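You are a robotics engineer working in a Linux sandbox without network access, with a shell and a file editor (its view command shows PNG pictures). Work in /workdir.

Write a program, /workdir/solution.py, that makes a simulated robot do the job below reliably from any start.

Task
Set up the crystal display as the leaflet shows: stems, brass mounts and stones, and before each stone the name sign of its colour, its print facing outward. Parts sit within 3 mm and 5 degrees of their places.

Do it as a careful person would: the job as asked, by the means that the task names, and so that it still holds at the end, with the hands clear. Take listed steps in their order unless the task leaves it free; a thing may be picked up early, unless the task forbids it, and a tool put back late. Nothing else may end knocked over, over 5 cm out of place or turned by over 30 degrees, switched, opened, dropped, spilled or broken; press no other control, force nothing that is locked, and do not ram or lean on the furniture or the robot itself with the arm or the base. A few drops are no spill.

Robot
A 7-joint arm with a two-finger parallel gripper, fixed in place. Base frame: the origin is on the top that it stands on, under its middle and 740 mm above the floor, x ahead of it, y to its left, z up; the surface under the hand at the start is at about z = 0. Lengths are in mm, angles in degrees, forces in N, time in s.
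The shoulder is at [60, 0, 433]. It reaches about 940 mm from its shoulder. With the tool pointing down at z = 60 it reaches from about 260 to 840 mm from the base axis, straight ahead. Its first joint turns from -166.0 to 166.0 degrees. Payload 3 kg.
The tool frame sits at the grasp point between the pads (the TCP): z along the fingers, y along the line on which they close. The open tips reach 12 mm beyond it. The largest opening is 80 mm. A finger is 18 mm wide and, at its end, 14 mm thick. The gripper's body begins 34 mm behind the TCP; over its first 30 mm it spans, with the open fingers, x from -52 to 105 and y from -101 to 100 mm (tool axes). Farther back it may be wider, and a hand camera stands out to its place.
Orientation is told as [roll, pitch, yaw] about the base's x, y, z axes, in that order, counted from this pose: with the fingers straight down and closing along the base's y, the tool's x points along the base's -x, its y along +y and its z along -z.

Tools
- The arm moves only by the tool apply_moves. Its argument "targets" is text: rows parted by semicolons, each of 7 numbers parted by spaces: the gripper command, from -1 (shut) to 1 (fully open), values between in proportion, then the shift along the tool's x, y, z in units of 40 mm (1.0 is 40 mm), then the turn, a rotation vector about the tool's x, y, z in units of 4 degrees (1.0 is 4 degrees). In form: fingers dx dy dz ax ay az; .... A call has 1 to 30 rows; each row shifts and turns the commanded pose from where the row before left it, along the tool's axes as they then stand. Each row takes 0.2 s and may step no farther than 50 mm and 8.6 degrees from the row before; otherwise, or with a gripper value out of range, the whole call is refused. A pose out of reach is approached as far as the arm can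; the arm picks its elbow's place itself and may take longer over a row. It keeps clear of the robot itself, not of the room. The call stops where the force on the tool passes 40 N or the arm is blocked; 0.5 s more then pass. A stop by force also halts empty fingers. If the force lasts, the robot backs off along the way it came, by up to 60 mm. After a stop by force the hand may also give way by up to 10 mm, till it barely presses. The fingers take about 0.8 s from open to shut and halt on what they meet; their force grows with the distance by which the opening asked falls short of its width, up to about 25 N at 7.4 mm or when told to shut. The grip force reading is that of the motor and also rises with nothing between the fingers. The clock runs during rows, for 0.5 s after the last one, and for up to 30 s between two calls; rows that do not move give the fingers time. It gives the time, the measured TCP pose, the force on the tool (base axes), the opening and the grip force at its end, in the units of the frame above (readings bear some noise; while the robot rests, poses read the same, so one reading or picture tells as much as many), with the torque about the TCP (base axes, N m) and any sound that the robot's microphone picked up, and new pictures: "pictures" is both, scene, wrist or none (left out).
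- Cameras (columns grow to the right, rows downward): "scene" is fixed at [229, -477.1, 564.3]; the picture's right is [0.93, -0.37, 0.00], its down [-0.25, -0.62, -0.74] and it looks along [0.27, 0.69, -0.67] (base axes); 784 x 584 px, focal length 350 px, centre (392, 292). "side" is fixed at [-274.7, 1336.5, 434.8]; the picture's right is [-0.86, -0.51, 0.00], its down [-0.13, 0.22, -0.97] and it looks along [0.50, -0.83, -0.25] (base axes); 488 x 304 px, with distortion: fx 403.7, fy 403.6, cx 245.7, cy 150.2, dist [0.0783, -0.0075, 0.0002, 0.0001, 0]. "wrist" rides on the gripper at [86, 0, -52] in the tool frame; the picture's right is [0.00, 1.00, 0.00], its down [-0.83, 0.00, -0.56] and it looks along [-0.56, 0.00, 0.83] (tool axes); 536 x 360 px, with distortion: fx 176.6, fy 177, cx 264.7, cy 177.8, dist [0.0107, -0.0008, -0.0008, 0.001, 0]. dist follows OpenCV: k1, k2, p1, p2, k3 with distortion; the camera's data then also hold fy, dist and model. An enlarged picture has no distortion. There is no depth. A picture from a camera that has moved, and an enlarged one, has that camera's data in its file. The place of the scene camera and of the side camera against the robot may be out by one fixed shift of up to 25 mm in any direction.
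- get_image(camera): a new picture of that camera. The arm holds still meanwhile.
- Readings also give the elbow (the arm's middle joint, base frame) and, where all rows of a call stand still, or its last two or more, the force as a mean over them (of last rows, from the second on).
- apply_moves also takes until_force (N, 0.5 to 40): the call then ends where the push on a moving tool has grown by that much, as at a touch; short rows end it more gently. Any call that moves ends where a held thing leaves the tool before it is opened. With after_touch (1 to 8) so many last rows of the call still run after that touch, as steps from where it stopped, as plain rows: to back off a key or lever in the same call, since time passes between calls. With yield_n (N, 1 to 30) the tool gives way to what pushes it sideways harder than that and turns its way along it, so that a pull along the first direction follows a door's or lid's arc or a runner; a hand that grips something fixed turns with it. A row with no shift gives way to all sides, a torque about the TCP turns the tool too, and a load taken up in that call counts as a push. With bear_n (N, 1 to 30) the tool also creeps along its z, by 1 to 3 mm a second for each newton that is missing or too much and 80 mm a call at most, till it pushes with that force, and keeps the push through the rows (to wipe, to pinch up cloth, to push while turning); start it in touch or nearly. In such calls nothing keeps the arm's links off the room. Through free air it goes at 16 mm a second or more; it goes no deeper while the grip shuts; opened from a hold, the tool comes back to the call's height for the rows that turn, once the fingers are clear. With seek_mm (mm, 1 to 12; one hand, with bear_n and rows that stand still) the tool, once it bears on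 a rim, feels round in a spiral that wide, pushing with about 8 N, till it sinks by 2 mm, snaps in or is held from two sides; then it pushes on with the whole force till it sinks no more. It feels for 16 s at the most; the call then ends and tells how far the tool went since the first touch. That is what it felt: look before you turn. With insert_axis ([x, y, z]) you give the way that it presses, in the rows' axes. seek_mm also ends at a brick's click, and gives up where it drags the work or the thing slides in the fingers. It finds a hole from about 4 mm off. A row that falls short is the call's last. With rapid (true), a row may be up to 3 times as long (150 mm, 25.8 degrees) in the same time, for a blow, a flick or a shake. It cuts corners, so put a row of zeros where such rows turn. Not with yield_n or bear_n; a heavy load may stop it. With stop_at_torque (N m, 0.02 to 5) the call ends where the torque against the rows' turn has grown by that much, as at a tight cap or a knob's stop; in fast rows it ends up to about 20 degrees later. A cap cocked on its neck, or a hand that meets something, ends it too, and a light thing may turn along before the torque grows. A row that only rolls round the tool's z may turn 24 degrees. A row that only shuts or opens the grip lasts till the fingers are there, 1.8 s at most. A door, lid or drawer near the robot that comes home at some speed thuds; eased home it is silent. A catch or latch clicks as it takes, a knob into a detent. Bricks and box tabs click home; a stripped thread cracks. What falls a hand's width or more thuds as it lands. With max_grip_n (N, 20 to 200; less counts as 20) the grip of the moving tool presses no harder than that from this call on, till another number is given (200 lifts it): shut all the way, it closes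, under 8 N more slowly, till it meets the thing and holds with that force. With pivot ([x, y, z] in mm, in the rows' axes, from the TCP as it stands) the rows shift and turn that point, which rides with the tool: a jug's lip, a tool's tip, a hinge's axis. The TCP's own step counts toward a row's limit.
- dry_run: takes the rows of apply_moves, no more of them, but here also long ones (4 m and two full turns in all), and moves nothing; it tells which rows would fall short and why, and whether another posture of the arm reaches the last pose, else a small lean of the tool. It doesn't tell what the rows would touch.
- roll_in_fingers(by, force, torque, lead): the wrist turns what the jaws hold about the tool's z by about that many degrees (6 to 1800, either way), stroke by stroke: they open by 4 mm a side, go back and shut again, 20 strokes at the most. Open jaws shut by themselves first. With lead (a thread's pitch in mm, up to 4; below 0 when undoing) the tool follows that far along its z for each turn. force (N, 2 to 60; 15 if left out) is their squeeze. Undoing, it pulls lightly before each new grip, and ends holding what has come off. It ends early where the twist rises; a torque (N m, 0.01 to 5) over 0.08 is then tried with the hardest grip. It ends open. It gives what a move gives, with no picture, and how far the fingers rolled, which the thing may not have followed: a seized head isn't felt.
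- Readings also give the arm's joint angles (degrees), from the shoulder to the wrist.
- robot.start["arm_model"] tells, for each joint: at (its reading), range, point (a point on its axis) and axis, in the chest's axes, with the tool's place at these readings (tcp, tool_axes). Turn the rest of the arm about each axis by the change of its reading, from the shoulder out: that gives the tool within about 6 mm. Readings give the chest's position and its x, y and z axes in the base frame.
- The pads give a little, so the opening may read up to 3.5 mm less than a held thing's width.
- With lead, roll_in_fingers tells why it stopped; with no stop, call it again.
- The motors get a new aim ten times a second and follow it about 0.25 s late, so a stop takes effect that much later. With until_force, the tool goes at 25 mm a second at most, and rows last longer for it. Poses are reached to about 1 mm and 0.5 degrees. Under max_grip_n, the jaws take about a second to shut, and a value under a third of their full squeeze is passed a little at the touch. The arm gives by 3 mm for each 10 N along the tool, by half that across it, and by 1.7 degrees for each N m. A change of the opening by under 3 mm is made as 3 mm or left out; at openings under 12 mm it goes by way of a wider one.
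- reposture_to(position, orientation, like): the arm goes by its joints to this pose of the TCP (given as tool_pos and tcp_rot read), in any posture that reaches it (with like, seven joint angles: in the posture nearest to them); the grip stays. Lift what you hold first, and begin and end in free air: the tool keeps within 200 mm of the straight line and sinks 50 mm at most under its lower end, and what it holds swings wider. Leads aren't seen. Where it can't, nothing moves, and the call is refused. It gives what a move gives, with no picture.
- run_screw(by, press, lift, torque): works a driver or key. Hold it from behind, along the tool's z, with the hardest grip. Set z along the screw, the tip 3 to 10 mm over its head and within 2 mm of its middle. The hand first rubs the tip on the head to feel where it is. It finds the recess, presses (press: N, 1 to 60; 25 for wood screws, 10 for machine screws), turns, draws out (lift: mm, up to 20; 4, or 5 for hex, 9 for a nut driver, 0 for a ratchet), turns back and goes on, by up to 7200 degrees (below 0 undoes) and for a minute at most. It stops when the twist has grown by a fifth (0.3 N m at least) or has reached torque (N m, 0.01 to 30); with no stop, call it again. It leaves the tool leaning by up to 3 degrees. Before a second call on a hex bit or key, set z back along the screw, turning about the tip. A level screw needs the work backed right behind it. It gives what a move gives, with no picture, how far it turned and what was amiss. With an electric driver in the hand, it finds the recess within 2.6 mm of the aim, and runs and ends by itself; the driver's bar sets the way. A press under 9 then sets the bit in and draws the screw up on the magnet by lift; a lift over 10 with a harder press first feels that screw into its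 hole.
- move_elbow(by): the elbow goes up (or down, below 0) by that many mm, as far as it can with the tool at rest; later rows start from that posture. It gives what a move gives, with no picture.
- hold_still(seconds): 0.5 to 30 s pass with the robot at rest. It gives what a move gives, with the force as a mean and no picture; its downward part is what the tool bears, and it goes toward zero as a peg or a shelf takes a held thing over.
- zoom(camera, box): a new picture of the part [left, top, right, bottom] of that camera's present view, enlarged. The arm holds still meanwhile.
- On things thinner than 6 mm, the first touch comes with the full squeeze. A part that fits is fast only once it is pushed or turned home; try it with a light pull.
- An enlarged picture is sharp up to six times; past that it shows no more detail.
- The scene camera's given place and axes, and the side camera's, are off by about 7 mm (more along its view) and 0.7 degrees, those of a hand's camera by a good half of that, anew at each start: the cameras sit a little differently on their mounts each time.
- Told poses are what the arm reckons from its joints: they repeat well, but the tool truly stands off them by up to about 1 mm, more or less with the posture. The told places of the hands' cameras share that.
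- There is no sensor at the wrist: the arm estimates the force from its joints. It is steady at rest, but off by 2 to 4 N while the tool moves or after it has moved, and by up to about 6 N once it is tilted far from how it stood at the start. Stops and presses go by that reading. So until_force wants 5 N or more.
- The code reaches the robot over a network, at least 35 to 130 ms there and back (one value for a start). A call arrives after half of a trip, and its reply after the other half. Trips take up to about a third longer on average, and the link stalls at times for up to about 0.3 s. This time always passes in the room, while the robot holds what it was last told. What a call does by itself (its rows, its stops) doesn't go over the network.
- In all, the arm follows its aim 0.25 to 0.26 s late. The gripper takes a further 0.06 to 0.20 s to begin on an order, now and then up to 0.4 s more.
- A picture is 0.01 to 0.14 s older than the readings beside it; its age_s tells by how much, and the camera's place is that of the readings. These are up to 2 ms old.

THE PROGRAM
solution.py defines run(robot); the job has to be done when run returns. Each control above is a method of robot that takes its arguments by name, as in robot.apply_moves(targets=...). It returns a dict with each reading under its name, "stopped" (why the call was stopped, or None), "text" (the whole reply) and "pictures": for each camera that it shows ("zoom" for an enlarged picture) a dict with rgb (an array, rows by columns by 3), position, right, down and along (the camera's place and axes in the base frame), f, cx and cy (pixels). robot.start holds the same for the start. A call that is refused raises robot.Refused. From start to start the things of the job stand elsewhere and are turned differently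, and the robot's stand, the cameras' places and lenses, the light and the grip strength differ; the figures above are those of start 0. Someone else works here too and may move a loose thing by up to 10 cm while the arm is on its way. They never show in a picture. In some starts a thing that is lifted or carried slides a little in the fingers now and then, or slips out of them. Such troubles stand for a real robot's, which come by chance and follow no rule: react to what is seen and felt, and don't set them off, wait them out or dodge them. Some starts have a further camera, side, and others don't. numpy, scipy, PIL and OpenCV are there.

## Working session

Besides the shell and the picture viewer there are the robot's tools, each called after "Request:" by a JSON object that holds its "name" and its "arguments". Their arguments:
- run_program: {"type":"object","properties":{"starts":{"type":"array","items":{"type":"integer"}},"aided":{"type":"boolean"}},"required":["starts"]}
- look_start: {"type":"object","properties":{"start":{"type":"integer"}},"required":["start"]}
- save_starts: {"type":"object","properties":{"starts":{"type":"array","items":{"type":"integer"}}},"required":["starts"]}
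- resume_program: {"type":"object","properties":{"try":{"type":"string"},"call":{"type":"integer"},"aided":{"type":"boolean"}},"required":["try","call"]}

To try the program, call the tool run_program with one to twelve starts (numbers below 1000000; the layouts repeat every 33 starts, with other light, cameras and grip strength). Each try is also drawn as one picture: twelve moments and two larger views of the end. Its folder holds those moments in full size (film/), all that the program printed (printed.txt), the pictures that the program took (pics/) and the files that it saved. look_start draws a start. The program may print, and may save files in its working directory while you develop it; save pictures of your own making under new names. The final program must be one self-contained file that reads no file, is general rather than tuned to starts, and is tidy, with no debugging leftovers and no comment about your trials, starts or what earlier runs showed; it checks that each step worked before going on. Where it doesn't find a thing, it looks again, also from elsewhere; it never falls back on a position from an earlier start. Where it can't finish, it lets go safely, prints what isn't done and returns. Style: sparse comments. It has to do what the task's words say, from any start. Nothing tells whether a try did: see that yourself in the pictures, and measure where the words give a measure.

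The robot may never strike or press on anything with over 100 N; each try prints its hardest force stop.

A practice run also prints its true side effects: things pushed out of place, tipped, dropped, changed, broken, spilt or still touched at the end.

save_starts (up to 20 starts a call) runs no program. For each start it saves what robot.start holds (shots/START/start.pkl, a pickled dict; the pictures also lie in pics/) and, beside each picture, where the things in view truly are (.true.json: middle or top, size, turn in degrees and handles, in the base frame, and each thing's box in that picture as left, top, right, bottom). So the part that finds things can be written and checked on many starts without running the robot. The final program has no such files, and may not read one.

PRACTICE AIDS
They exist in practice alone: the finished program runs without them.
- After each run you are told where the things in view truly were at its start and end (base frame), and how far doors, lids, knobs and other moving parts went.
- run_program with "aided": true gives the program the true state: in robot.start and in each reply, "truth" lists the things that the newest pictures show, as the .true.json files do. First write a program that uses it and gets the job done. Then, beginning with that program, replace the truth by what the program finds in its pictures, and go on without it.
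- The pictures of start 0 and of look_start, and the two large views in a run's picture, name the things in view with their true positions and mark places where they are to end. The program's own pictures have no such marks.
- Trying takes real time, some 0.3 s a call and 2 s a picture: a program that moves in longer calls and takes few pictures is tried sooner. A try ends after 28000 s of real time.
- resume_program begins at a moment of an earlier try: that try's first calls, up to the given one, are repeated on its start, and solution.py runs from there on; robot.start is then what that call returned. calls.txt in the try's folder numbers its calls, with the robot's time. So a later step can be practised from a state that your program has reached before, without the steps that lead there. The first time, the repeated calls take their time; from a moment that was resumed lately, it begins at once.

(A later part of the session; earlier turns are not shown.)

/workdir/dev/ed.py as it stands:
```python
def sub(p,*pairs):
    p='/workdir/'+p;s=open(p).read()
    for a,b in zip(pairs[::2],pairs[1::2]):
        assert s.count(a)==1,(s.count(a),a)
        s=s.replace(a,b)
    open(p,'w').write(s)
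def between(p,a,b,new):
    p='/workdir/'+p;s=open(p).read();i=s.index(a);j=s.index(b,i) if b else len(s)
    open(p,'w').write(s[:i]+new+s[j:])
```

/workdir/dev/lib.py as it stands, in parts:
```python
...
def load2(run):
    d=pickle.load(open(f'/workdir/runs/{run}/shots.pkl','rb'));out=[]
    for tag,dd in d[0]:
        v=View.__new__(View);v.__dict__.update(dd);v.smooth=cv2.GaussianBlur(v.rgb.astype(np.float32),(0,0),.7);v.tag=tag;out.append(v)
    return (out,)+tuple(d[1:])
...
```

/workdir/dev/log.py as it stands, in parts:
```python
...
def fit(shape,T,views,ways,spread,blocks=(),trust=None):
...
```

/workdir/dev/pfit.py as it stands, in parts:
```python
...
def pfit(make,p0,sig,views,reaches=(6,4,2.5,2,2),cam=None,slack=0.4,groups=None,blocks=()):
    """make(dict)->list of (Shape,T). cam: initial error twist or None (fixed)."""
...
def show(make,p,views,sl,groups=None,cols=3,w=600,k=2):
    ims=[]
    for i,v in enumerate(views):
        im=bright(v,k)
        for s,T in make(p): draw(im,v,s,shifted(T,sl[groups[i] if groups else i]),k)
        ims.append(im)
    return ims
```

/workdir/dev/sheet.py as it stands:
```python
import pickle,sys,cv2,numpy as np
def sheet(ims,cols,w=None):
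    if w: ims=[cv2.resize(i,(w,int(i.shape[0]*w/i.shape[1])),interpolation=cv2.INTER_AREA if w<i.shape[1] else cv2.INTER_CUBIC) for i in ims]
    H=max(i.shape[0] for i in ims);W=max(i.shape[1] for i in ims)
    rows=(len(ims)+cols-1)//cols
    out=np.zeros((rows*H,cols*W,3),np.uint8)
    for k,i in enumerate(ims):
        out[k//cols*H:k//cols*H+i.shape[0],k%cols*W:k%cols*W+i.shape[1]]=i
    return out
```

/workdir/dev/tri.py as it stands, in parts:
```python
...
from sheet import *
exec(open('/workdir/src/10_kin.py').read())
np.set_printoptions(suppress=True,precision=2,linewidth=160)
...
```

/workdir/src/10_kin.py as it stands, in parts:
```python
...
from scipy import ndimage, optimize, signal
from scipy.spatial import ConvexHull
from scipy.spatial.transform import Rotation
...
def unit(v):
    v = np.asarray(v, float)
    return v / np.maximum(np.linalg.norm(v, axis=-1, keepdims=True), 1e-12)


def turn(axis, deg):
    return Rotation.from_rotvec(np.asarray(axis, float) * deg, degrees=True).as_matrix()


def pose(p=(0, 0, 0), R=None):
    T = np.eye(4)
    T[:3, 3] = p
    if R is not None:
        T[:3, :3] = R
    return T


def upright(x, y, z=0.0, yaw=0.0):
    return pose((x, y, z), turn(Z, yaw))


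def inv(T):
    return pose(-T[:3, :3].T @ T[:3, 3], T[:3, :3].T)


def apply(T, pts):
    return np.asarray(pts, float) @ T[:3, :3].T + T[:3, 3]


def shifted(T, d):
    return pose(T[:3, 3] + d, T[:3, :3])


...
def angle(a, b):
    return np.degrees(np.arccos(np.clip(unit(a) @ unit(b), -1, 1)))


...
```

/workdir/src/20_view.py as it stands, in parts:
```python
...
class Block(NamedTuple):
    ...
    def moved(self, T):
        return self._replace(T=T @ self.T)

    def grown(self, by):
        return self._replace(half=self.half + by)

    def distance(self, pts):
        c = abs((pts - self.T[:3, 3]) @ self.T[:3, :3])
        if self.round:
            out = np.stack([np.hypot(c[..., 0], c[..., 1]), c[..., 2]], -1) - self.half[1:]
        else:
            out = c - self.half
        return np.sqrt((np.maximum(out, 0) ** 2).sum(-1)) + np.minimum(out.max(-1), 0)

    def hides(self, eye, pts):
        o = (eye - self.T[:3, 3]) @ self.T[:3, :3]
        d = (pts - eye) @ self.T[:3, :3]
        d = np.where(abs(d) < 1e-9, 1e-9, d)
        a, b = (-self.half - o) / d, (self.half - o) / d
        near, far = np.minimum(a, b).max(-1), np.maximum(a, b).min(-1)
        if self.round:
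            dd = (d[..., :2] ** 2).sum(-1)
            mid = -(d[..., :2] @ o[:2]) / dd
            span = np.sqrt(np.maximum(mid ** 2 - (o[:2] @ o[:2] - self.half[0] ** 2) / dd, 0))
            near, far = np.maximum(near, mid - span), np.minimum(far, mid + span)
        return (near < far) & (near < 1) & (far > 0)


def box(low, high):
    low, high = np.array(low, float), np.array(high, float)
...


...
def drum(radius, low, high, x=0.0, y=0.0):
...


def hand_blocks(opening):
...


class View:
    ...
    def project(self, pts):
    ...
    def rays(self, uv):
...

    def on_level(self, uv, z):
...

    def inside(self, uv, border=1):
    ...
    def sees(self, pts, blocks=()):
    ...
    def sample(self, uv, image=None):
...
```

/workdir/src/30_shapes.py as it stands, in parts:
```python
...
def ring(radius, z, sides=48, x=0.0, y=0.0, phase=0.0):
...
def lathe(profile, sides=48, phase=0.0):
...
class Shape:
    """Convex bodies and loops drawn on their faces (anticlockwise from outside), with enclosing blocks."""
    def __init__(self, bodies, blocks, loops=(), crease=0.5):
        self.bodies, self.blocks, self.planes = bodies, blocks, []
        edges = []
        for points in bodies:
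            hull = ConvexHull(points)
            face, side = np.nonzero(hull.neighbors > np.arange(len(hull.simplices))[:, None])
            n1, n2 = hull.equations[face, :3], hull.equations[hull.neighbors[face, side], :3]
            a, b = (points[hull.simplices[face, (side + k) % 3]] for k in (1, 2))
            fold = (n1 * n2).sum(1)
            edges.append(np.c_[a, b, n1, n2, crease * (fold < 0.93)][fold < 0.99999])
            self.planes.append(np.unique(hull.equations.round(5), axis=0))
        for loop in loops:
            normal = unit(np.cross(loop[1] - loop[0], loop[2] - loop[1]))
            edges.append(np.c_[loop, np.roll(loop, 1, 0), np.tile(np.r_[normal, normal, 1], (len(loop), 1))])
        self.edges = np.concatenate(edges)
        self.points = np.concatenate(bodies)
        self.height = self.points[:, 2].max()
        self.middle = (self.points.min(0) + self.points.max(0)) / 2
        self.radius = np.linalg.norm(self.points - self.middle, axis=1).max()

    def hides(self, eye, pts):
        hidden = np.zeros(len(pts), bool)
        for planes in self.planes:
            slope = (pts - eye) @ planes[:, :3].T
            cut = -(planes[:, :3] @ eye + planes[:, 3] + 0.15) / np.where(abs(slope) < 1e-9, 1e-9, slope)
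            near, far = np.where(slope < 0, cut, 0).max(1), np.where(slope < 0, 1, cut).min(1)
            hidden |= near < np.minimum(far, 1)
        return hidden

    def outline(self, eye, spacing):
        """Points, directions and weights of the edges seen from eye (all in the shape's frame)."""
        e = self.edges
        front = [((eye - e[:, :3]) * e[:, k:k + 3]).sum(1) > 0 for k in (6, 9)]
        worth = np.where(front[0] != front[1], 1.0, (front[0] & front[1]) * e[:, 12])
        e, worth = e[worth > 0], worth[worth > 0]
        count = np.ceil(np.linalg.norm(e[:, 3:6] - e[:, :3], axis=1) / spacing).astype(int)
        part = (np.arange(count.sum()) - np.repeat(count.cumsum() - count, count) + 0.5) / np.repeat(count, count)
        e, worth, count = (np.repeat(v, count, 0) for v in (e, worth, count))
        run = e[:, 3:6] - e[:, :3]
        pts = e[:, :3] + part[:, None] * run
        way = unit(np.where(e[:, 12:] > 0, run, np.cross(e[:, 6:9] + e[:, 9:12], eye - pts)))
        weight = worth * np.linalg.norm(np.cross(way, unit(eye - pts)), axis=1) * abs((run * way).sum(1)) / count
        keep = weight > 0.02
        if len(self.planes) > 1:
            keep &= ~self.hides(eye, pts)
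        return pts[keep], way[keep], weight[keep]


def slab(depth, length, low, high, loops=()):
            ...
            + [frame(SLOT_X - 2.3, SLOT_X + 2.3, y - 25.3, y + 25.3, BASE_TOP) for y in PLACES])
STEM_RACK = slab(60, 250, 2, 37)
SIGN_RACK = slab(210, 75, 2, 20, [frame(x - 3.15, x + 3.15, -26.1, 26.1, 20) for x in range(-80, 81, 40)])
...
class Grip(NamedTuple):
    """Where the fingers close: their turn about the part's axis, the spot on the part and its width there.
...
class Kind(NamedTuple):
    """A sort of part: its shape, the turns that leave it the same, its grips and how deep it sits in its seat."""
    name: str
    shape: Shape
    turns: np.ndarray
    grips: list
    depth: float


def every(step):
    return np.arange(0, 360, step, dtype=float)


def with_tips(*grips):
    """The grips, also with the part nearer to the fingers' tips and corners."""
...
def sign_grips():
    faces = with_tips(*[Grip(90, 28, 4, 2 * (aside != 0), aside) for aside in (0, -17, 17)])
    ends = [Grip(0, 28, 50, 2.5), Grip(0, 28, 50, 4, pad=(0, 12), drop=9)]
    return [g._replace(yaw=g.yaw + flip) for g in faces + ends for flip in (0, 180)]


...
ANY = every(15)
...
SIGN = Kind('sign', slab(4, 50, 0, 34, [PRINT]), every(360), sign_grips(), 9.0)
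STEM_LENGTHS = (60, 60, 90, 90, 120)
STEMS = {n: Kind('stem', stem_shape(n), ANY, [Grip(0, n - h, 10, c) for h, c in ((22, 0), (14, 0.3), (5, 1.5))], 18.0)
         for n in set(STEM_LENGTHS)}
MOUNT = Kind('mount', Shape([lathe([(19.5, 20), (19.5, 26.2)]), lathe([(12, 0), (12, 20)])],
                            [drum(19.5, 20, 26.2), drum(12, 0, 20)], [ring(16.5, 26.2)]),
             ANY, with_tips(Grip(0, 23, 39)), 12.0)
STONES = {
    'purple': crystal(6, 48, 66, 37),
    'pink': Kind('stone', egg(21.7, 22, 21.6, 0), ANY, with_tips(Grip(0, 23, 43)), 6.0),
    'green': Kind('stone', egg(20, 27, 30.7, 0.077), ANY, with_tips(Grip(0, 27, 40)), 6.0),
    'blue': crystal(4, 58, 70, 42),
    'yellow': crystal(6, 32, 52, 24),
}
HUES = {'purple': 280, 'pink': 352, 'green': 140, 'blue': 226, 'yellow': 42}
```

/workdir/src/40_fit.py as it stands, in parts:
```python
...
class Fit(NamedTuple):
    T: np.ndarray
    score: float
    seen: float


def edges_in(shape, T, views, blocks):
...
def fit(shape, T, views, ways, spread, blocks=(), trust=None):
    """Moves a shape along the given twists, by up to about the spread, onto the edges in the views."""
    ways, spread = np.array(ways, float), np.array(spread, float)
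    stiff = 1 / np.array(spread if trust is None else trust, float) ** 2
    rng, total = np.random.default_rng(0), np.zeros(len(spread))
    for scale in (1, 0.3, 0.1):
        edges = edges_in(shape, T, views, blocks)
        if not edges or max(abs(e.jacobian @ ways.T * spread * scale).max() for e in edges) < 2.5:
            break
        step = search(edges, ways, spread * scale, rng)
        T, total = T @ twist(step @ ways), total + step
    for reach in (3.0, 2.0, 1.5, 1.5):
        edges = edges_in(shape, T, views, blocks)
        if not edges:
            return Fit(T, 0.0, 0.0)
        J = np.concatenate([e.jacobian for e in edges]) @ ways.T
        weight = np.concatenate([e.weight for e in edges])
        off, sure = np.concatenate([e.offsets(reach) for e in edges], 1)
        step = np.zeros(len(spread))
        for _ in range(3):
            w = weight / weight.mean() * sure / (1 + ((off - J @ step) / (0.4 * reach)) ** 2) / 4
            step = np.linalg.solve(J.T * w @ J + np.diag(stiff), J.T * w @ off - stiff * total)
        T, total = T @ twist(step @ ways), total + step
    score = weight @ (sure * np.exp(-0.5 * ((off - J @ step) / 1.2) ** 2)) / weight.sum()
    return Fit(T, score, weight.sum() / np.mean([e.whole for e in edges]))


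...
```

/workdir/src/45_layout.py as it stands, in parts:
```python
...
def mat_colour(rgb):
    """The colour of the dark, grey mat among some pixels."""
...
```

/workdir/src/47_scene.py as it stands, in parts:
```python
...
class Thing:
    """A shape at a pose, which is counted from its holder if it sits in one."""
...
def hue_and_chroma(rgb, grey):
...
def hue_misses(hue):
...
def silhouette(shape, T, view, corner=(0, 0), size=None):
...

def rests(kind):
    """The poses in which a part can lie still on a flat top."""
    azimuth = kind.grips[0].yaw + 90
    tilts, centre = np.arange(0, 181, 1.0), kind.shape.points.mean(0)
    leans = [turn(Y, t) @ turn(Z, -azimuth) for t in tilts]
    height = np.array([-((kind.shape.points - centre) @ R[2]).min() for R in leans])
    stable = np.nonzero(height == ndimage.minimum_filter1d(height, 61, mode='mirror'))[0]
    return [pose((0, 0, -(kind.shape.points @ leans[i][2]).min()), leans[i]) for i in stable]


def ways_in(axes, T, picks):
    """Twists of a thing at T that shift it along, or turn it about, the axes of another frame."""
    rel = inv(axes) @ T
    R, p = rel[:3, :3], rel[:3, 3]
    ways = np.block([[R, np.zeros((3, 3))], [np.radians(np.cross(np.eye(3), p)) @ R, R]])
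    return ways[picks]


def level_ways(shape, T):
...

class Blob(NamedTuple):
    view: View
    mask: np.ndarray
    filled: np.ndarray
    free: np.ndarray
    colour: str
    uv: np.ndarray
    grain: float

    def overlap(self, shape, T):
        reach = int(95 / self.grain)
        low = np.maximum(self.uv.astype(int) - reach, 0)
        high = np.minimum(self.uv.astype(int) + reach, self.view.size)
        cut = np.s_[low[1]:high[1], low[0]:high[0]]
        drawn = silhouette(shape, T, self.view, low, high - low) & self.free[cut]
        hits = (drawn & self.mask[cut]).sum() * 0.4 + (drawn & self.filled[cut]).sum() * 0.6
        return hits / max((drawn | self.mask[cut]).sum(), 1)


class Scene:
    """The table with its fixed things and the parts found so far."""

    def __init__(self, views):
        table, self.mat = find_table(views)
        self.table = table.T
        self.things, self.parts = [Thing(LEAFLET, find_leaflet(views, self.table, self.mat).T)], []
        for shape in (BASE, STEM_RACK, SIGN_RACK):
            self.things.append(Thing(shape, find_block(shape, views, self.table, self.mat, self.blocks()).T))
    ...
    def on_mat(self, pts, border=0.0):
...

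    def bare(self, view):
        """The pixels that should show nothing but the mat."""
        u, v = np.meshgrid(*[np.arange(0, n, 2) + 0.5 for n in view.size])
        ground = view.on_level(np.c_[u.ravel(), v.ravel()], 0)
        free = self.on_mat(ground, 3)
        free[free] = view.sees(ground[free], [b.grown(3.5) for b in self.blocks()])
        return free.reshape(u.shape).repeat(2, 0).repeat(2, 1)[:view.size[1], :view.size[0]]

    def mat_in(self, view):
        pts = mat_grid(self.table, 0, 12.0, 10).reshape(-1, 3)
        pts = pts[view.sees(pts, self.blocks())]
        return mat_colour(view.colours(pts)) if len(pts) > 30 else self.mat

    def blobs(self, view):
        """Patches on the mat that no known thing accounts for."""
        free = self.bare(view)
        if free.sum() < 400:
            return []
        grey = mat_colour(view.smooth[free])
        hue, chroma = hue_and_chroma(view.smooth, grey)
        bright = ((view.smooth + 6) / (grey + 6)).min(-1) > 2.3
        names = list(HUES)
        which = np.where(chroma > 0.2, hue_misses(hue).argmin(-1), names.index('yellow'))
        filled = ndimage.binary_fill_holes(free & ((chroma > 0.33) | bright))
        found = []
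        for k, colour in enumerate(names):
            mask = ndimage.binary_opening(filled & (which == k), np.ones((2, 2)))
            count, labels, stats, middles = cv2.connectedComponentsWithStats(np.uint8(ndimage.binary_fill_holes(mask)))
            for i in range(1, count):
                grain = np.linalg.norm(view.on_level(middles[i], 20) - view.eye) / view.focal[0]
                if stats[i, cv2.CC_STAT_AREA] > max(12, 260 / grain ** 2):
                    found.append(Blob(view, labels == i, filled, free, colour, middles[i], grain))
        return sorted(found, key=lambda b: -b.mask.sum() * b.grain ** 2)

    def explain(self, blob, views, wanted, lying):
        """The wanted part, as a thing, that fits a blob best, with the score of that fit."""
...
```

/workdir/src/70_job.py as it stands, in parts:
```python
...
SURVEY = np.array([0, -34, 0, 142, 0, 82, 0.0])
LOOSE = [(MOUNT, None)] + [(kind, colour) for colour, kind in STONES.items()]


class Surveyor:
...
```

```bash
cd /workdir/dev; cat > t31.py <<'E'
from pfit import *
V,err,sc,F=load2('019_start7');p=np.array([748,-81,19.])
vs=[v for v in V[150:] if v.sees(p[None])[0] and np.linalg.norm(v.eye-p)/v.focal[0]<1.0];print([v.n for v in vs])
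v=V[168]
def make(d):
    s=Shape([lathe([(d['rc'],d['zc']),(19.5,d['zr']),(19.5,26.2)]),lathe([(d['rs'],0),(d['rs'],d['zc'])])],[drum(19.5,0,26)],[ring(16.5,26.2)])
    R=turn(Z,d['yaw'])@turn(Y,d['tilt']);return [(s,pose(np.array([d['x'],d['y'],d['z']])-R@[0,0,13.1],R))]
best=None
for yaw in range(0,360,15):
    d=dict(x=748,y=-81,z=19,yaw=yaw,tilt=69,rs=12,rc=12,zc=14,zr=20);s,T=make(d)[0]
    f=fit(s,T,[v],level_ways(s,T),(6,6,10))
    if best is None or f.score>best[0]: best=f.score,f.T
T=best[1];m=apply(T,[0,0,13.1]);d.update(x=m[0],y=m[1],yaw=np.degrees(np.arctan2(T[1,2],T[0,2])));print(best[0])
d,_,sl=pfit(make,d,dict(z=.5),[v],reaches=(8,6,4,3,2,2))
im=show(make,d,[v],sl,k=3)[0];uv=v.project(m)*3
cv2.imwrite('/tmp/a.png',cv2.getRectSubPix(im,(600,600),tuple(uv)))
E
python t31.py
```

```text
[157, 168]
0.7562753243072299
{'x': 747.96, 'y': -80.45, 'z': 18.91, 'yaw': -38.15, 'tilt': 69.05, 'rs': 11.92, 'rc': 11.46, 'zc': 14.09, 'zr': 20.12} cam [0. 0. 0. 0. 0. 0.] rms 0.31 slack [0. 0. 0.]
```

View /tmp/a.png

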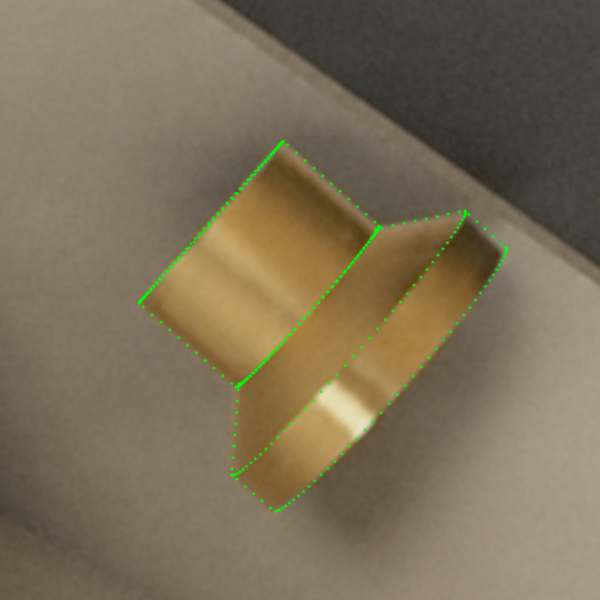

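```bash
cd /workdir; cp -r src dev/src_019; cd dev; cat > /tmp/e1.py <<'E'
from ed import *
sub('src/20_view.py',
'''    def hides(self, eye, pts):
        o = (eye''','''    def entry(self, eye, pts):
        """At which fraction of the way from eye to each point the block begins, if it is on that line."""
        o = (eye''',
'''        return (near < far) & (near < 1) & (far > 0)
''','''        return np.where((near < far) & (far > 0), near, np.inf)

    def hides(self, eye, pts):
        return self.entry(eye, pts) < 1
''')
sub('src/30_shapes.py',
'''        self.bodies, self.blocks, self.planes = bodies, blocks, []
''','''        self.bodies, self.blocks, self.loops, self.planes = bodies, blocks, loops, []
''',
'''    def outline(self, eye, spacing):''','''    def skin(self, count):
        """Points that are spread evenly over the edges."""
        pts = np.linspace(self.edges[:, :3], self.edges[:, 3:6], 13).reshape(-1, 3)
        apart, picks = np.linalg.norm(pts - self.middle, axis=1) + 1000, []
        for _ in range(count):
            picks.append(pts[apart.argmax()])
            apart = np.minimum(apart, np.linalg.norm(pts - picks[-1], axis=1))
        return np.array(picks)

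    def over(self, axis):
        """Half a turn about the middle."""
        return pose(self.middle) @ pose(R=turn(axis, 180)) @ pose(-self.middle)

    def outline(self, eye, spacing):''',
'STEM_RACK = slab(60, 250, 2, 37)','STEM_RACK = slab(60, 250, 2, 37, [ring(6.3, 37, 24, 0, y) for y in range(-100, 101, 50)])',
'''    ends = [Grip(0, 28, 50, 2.5), Grip(0, 28, 50, 4, pad=(0, 12), drop=9)]''',
'''    ends = [Grip(0, 28, 50, 2.5), Grip(0, 28, 50, 4, pad=(0, 12), drop=9), Grip(0, 6, 50, 5)]''',
'''MOUNT = Kind('mount', Shape([lathe([(19.5, 20), (19.5, 26.2)]), lathe([(12, 0), (12, 20)])],
                            [drum(19.5, 20, 26.2), drum(12, 0, 20)], [ring(16.5, 26.2)]),
             ANY, with_tips(Grip(0, 23, 39)), 12.0)''',
'''MOUNT = Kind('mount', Shape([lathe([(12, 14), (19.5, 20), (19.5, 26.2)]), lathe([(12, 0), (12, 14)])],
                            [drum(19.5, 18, 26.2), drum(12, 0, 18)], [ring(16.5, 26.2), ring(5.3, 0, 24)[::-1]]),
             ANY, with_tips(Grip(0, 23, 39)) + [Grip(0, 5, 24, 5, pad=(0, 8))], 12.0)''',
"HUES = {","LOOSE = [(MOUNT, None)] + [(kind, colour) for colour, kind in STONES.items()]\nINVENTORY = LOOSE + LOOSE[:1] * 4 + [(SIGN, colour) for colour in STONES] + [(STEMS[n], None) for n in STEM_LENGTHS]\nHUES = {")
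sub('src/40_fit.py','''    seen: float
''','''    seen: float
    length: float = 0.0
''','np.mean([e.whole for e in edges]))','np.mean([e.whole for e in edges]), weight.sum())')
between('src/47_scene.py','def rests(kind):','def ways_in','')
between('src/47_scene.py','class Blob(NamedTuple):','class Scene:','''def may_be(kind, colour, seen):
    """Whether a part can show that colour; brass counts as yellow."""
    return seen == colour or (seen == 'yellow' and kind.name != 'stone')


class Blob(NamedTuple):
    view: View
    mask: np.ndarray
    filled: np.ndarray
    free: np.ndarray
    colour: str
    uv: np.ndarray
    spot: np.ndarray
    grain: float

    def overlap(self, shape, T):
        reach = int(95 / self.grain)
        low = np.maximum(self.uv.astype(int) - reach, 0)
        high = np.minimum(self.uv.astype(int) + reach, self.view.size)
        cut = np.s_[low[1]:high[1], low[0]:high[0]]
        drawn = silhouette(shape, T, self.view, low, high - low) & self.free[cut]
        hits = (drawn & self.mask[cut]).sum() * 0.4 + (drawn & self.filled[cut]).sum() * 0.6
        return hits / max((drawn | self.mask[cut]).sum(), 1)


class Backdrop:
    """What a view should show of the mat and the wooden blocks, and where it shows something else."""

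    def __init__(self, scene, view):
        self.view = view
        u, v = np.meshgrid(*[np.arange(0, n, 2) + 0.5 for n in view.size])
        ground = view.on_level(np.c_[u.ravel(), v.ravel()], 0)
        face, depth = np.where(scene.on_mat(ground, 3), 0, -1), np.ones(len(ground))
        wooden, clear = scene.things[1:], np.ones(len(ground), bool)
        for k, (block,) in enumerate(t.blocks for t in wooden):
            at = block.entry(view.eye, ground)
            hit = at < depth
            pts = apply(inv(block.T), view.eye + at[hit, None] * (ground[hit] - view.eye))
            face[hit], depth[hit] = 1 + 3 * k + (abs(pts) - block.half).argmax(1), at[hit]
            clear &= ~block.grown(3.5).hides(view.eye, ground)
        holes = [box(loop.min(0) - 2, loop.max(0) + 2).moved(t.T) for t in wooden for loop in t.shape.loops]
        others = scene.blocks(*wooden) + [b.moved(view.tool) for b in hand_blocks(view.opening)]
        for block in holes + [b.grown(3.5) for b in others]:
            i = np.nonzero(face >= 0)[0]
            face[i[block.entry(view.eye, ground[i]) < depth[i]]] = -1
        self.face, self.depth, clear = (
            a.reshape(u.shape).repeat(2, 0).repeat(2, 1)[:view.size[1], :view.size[0]]
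            for a in (face, np.float32(depth * np.linalg.norm(ground - view.eye, axis=1)), clear))
        self.bare = clear & (self.face == 0)
        self.grey = mat_colour(view.smooth[self.bare]) if self.bare.sum() > 400 else scene.mat
        self.grain = np.median(self.depth) / view.focal[0]
        self.odd = self.oddness()
        proof = np.where(self.odd, 1, np.where(self.face == 0, -1, -0.4)) * (self.face >= 0)
        self.proof = cv2.GaussianBlur(np.float32(proof), (0, 0), max(1.0, 1.5 / self.grain))

    def oddness(self):
        rgb, odd = self.view.smooth, self.face >= 0
        slack = np.ones((2 * int(2.5 / self.grain + 1.5) + 1,) * 2, np.uint8)
        for k in np.unique(self.face[odd]):
            near = cv2.dilate(np.uint8(self.face == k), slack) > 0
            d = np.log((rgb[near] + 6) / ((np.median(rgb[self.face == k], 0) if k else self.grey) + 6))
            if k:
                warm, green = d[:, 0] - d[:, 2], d[:, 1] - (d[:, 0] + d[:, 2]) / 2
                odd[near] &= (warm > 0.3) | (warm < -0.6) | (abs(green) > 0.12) | (d.min(1) > 0.3)
            else:
                odd[near] &= (np.ptp(d, axis=1) > 0.33) | (d.min(1) > 0.83)
        return odd

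    def backs(self, pts):
        """From -1 to 1, how far the view bears out that something is at each point."""
        uv = self.view.project(pts)
        open_to_view = np.linalg.norm(pts - self.view.eye, axis=-1) < self.view.sample(uv, self.depth) + 3
        return self.view.sample(uv, self.proof) * (open_to_view & self.view.inside(uv))

    def overlap(self, shape, T):
        drawn = silhouette(shape, T, self.view) & (self.face >= 0)
        labels = cv2.connectedComponents(np.uint8(ndimage.binary_opening(self.odd, np.ones((3, 3)))))[1]
        patch = np.isin(labels, labels[drawn]) & (labels > 0)
        return (drawn & patch).sum(), (drawn | patch).sum()

    def blobs(self, on_wood=False):
        """Patches of one colour that no known thing accounts for, the largest first."""
        view, names = self.view, list(HUES)
        free = self.face >= 0 if on_wood else self.bare
        hue, chroma = hue_and_chroma(view.smooth, self.grey)
        which = np.where(chroma > 0.2, hue_misses(hue).argmin(-1), names.index('yellow'))
        filled = ndimage.binary_fill_holes(free & self.odd)
        found = []
        for k, colour in enumerate(names):
            mask = ndimage.binary_opening(filled & (which == k), np.ones((2, 2)))
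            count, labels, stats, middles = cv2.connectedComponentsWithStats(np.uint8(ndimage.binary_fill_holes(mask)))
            for i in np.nonzero(stats[1:, cv2.CC_STAT_AREA] > 12)[0] + 1:
                ray = view.rays(middles[i])[0]
                far = np.median(self.depth[labels == i]) - 12 / max(-ray[2], 0.3)
                grain = far / view.focal[0]
                if stats[i, cv2.CC_STAT_AREA] * grain ** 2 > (130 if on_wood else 260):
                    found.append(Blob(view, labels == i, filled, free, colour, middles[i], view.eye + far * ray, grain))
        return sorted(found, key=lambda b: -b.mask.sum() * b.grain ** 2)


def trace(shape, spot, backdrops, blocks, count=300):
    """Unlike poses, the best first, at which a shape near a spot covers what the backdrops don't account for."""
    rng, skin = np.random.default_rng(0), shape.skin(56) - shape.middle
    blocks = [b for b in blocks if b.distance(spot) < shape.radius + 40]

    def worth(R, p):
        pts = skin @ R.as_matrix().transpose(0, 2, 1) + p[:, None]
        gap = np.min([b.distance(pts[:, :24]).min(1) for b in blocks], 0)
        return np.mean([b.backs(pts).mean(1) for b in backdrops], 0) - 0.02 * np.minimum(abs(gap), 8)

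    R = Rotation.random(count, rng)
    p = spot + rng.normal(0, 0.4 * shape.radius, (count, 3)) * [1, 1, 0.3]
    best = worth(R, p)
    for k, size in enumerate(np.geomspace(1.5, 0.1, 160)):
        steps = rng.normal(0, size, (count, 6)) * rng.integers(0, 2, (count, 6))
        other, elsewhere = Rotation.from_rotvec(steps[:, 3:] * 11 / shape.radius) * R, p + 7 * steps[:, :3]
        new = worth(other, elsewhere)
        R[new > best], p[new > best], best = other[new > best], elsewhere[new > best], np.maximum(new, best)
        if k % 20 == 19:
            order = np.argsort(-best)[np.arange(count) % (count * 3 // 4)]
            R, p, best = R[order], p[order], best[order]
    poses = []
    for i in np.argsort(-best):
        T = pose(p[i], R[i].as_matrix()) @ pose(-shape.middle)
        pts = apply(T, skin + shape.middle)
        if all(angle(T[:3, 2], U[:3, 2]) > 20 or tree.query(pts)[0].max() > 9 for U, tree in poses):
            poses.append((T, KDTree(pts)))
        if len(poses) == 4:
            break
    return [T for T, _ in poses]


''')
between('src/47_scene.py','    def bare(self, view):','    def mat_in','')
between('src/47_scene.py','    def blobs(self, view):',None,'''    def explain(self, blob, views):
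        """The mount or stone, upright on the mat, that fits a blob best, with the score of that fit."""
        best = 0.0, None
        for kind, colour in LOOSE:
            if may_be(kind, colour, blob.colour):
                shape = kind.shape
                x, y, _ = blob.view.on_level(blob.uv, shape.middle[2])[0]
                T = max((upright(x, y, 0, yaw) for yaw in np.arange(0, 360 / len(kind.turns), 15)),
                        key=lambda T: blob.overlap(shape, T))
                middle = apply(T, shape.middle)
                near = sorted(views, key=lambda v: np.linalg.norm(v.eye - middle) / v.focal[0])
                near = [v for v in near if v.sees(middle[None], self.blocks())[0]][:3] or [blob.view]
                found = fit(shape, T, near, level_ways(shape, T), (12, 12, 12), self.blocks())
                thing = Thing(shape, found.T, kind, colour)
                best = max(best, (found.score * blob.overlap(shape, found.T), thing), key=lambda b: b[0])
        return best

    def pose_of(self, kind, spot, backdrops):
        """How a part near a spot lies: the edges' score, the outline's overlap and the pose."""
        shape, views, blocks = kind.shape, [b.view for b in backdrops], self.blocks()

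        def refined(T, spread):
            ways = ways_in(pose(apply(T, shape.middle), T[:3, :3]), T, range(6))
            found = fit(shape, T, views, ways, spread, blocks)
            both, either = np.sum([b.overlap(shape, found.T) for b in backdrops], 0)
            return found.score * min(1, found.seen / 0.8), both / max(either, 1), found.T

        def merit(guess):
            return guess[0] * (0.5 + guess[1])

        wide = (4, 4, 5, 10, 10, 10 if kind is SIGN else 180 / len(kind.turns))
        guesses = [refined(T, wide) for T in trace(shape, spot, backdrops, blocks + self.room)]
        T = max(guesses, key=merit)[2]
        guesses += [refined(T @ shape.over(axis), wide) for axis in (X, Y, Z)]
        score, overlap, T = refined(max(guesses, key=merit)[2], (2, 2, 2, 4, 4, 4))
        return score, overlap, self.settled(kind, T)

    def settled(self, kind, T):
        """The pose laid flat on the top under it, if it nearly is so; a round part gets its y level."""
        shape, middle = kind.shape, apply(T, kind.shape.middle)
        faces = ConvexHull(shape.points).equations[:, :3] @ T[:3, :3].T
        lowest = faces[faces[:, 2].argmin()]
        flat = pose(middle, turn(unit(np.cross(lowest, -Z)), angle(lowest, -Z))) @ pose(-middle) @ T
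        top = max([0.0] + [t.shape.height for t in self.things[1:] if t.blocks[0].hides(middle, middle - 200 * Z)])
        flat = shifted(flat, (top - apply(flat, shape.points)[:, 2].min()) * Z)
        if np.linalg.norm(apply(flat - T, shape.points), axis=1).max() < 3:
            T = flat
        return T @ upright(0, 0, 0, np.degrees(np.arctan2(T[2, 1], T[2, 0])) * kind.round)
''')
sub('src/10_kin.py','import ConvexHull','import ConvexHull, KDTree')
sub('src/30_shapes.py','''    depth: float

''','''    depth: float

    @property
    def round(self):
        return self.turns is ANY

''')
E
python /tmp/e1.py; python -c "
from lib import *"
```

```text
Traceback (most recent call last):
  File "/tmp/e1.py", line 1, in <module>
    from ed import *
ModuleNotFoundError: No module named 'ed'
```

```bash
cd /workdir/dev; ls -la /tmp/e1.py; diff -rq src_019 ../src; PYTHONPATH=. python /tmp/e1.py && python -c "
from lib import *
print('ok')"
```

```text
-rw-r--r-- 1 agent agent 12979 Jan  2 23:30 /tmp/e1.py
ok
```

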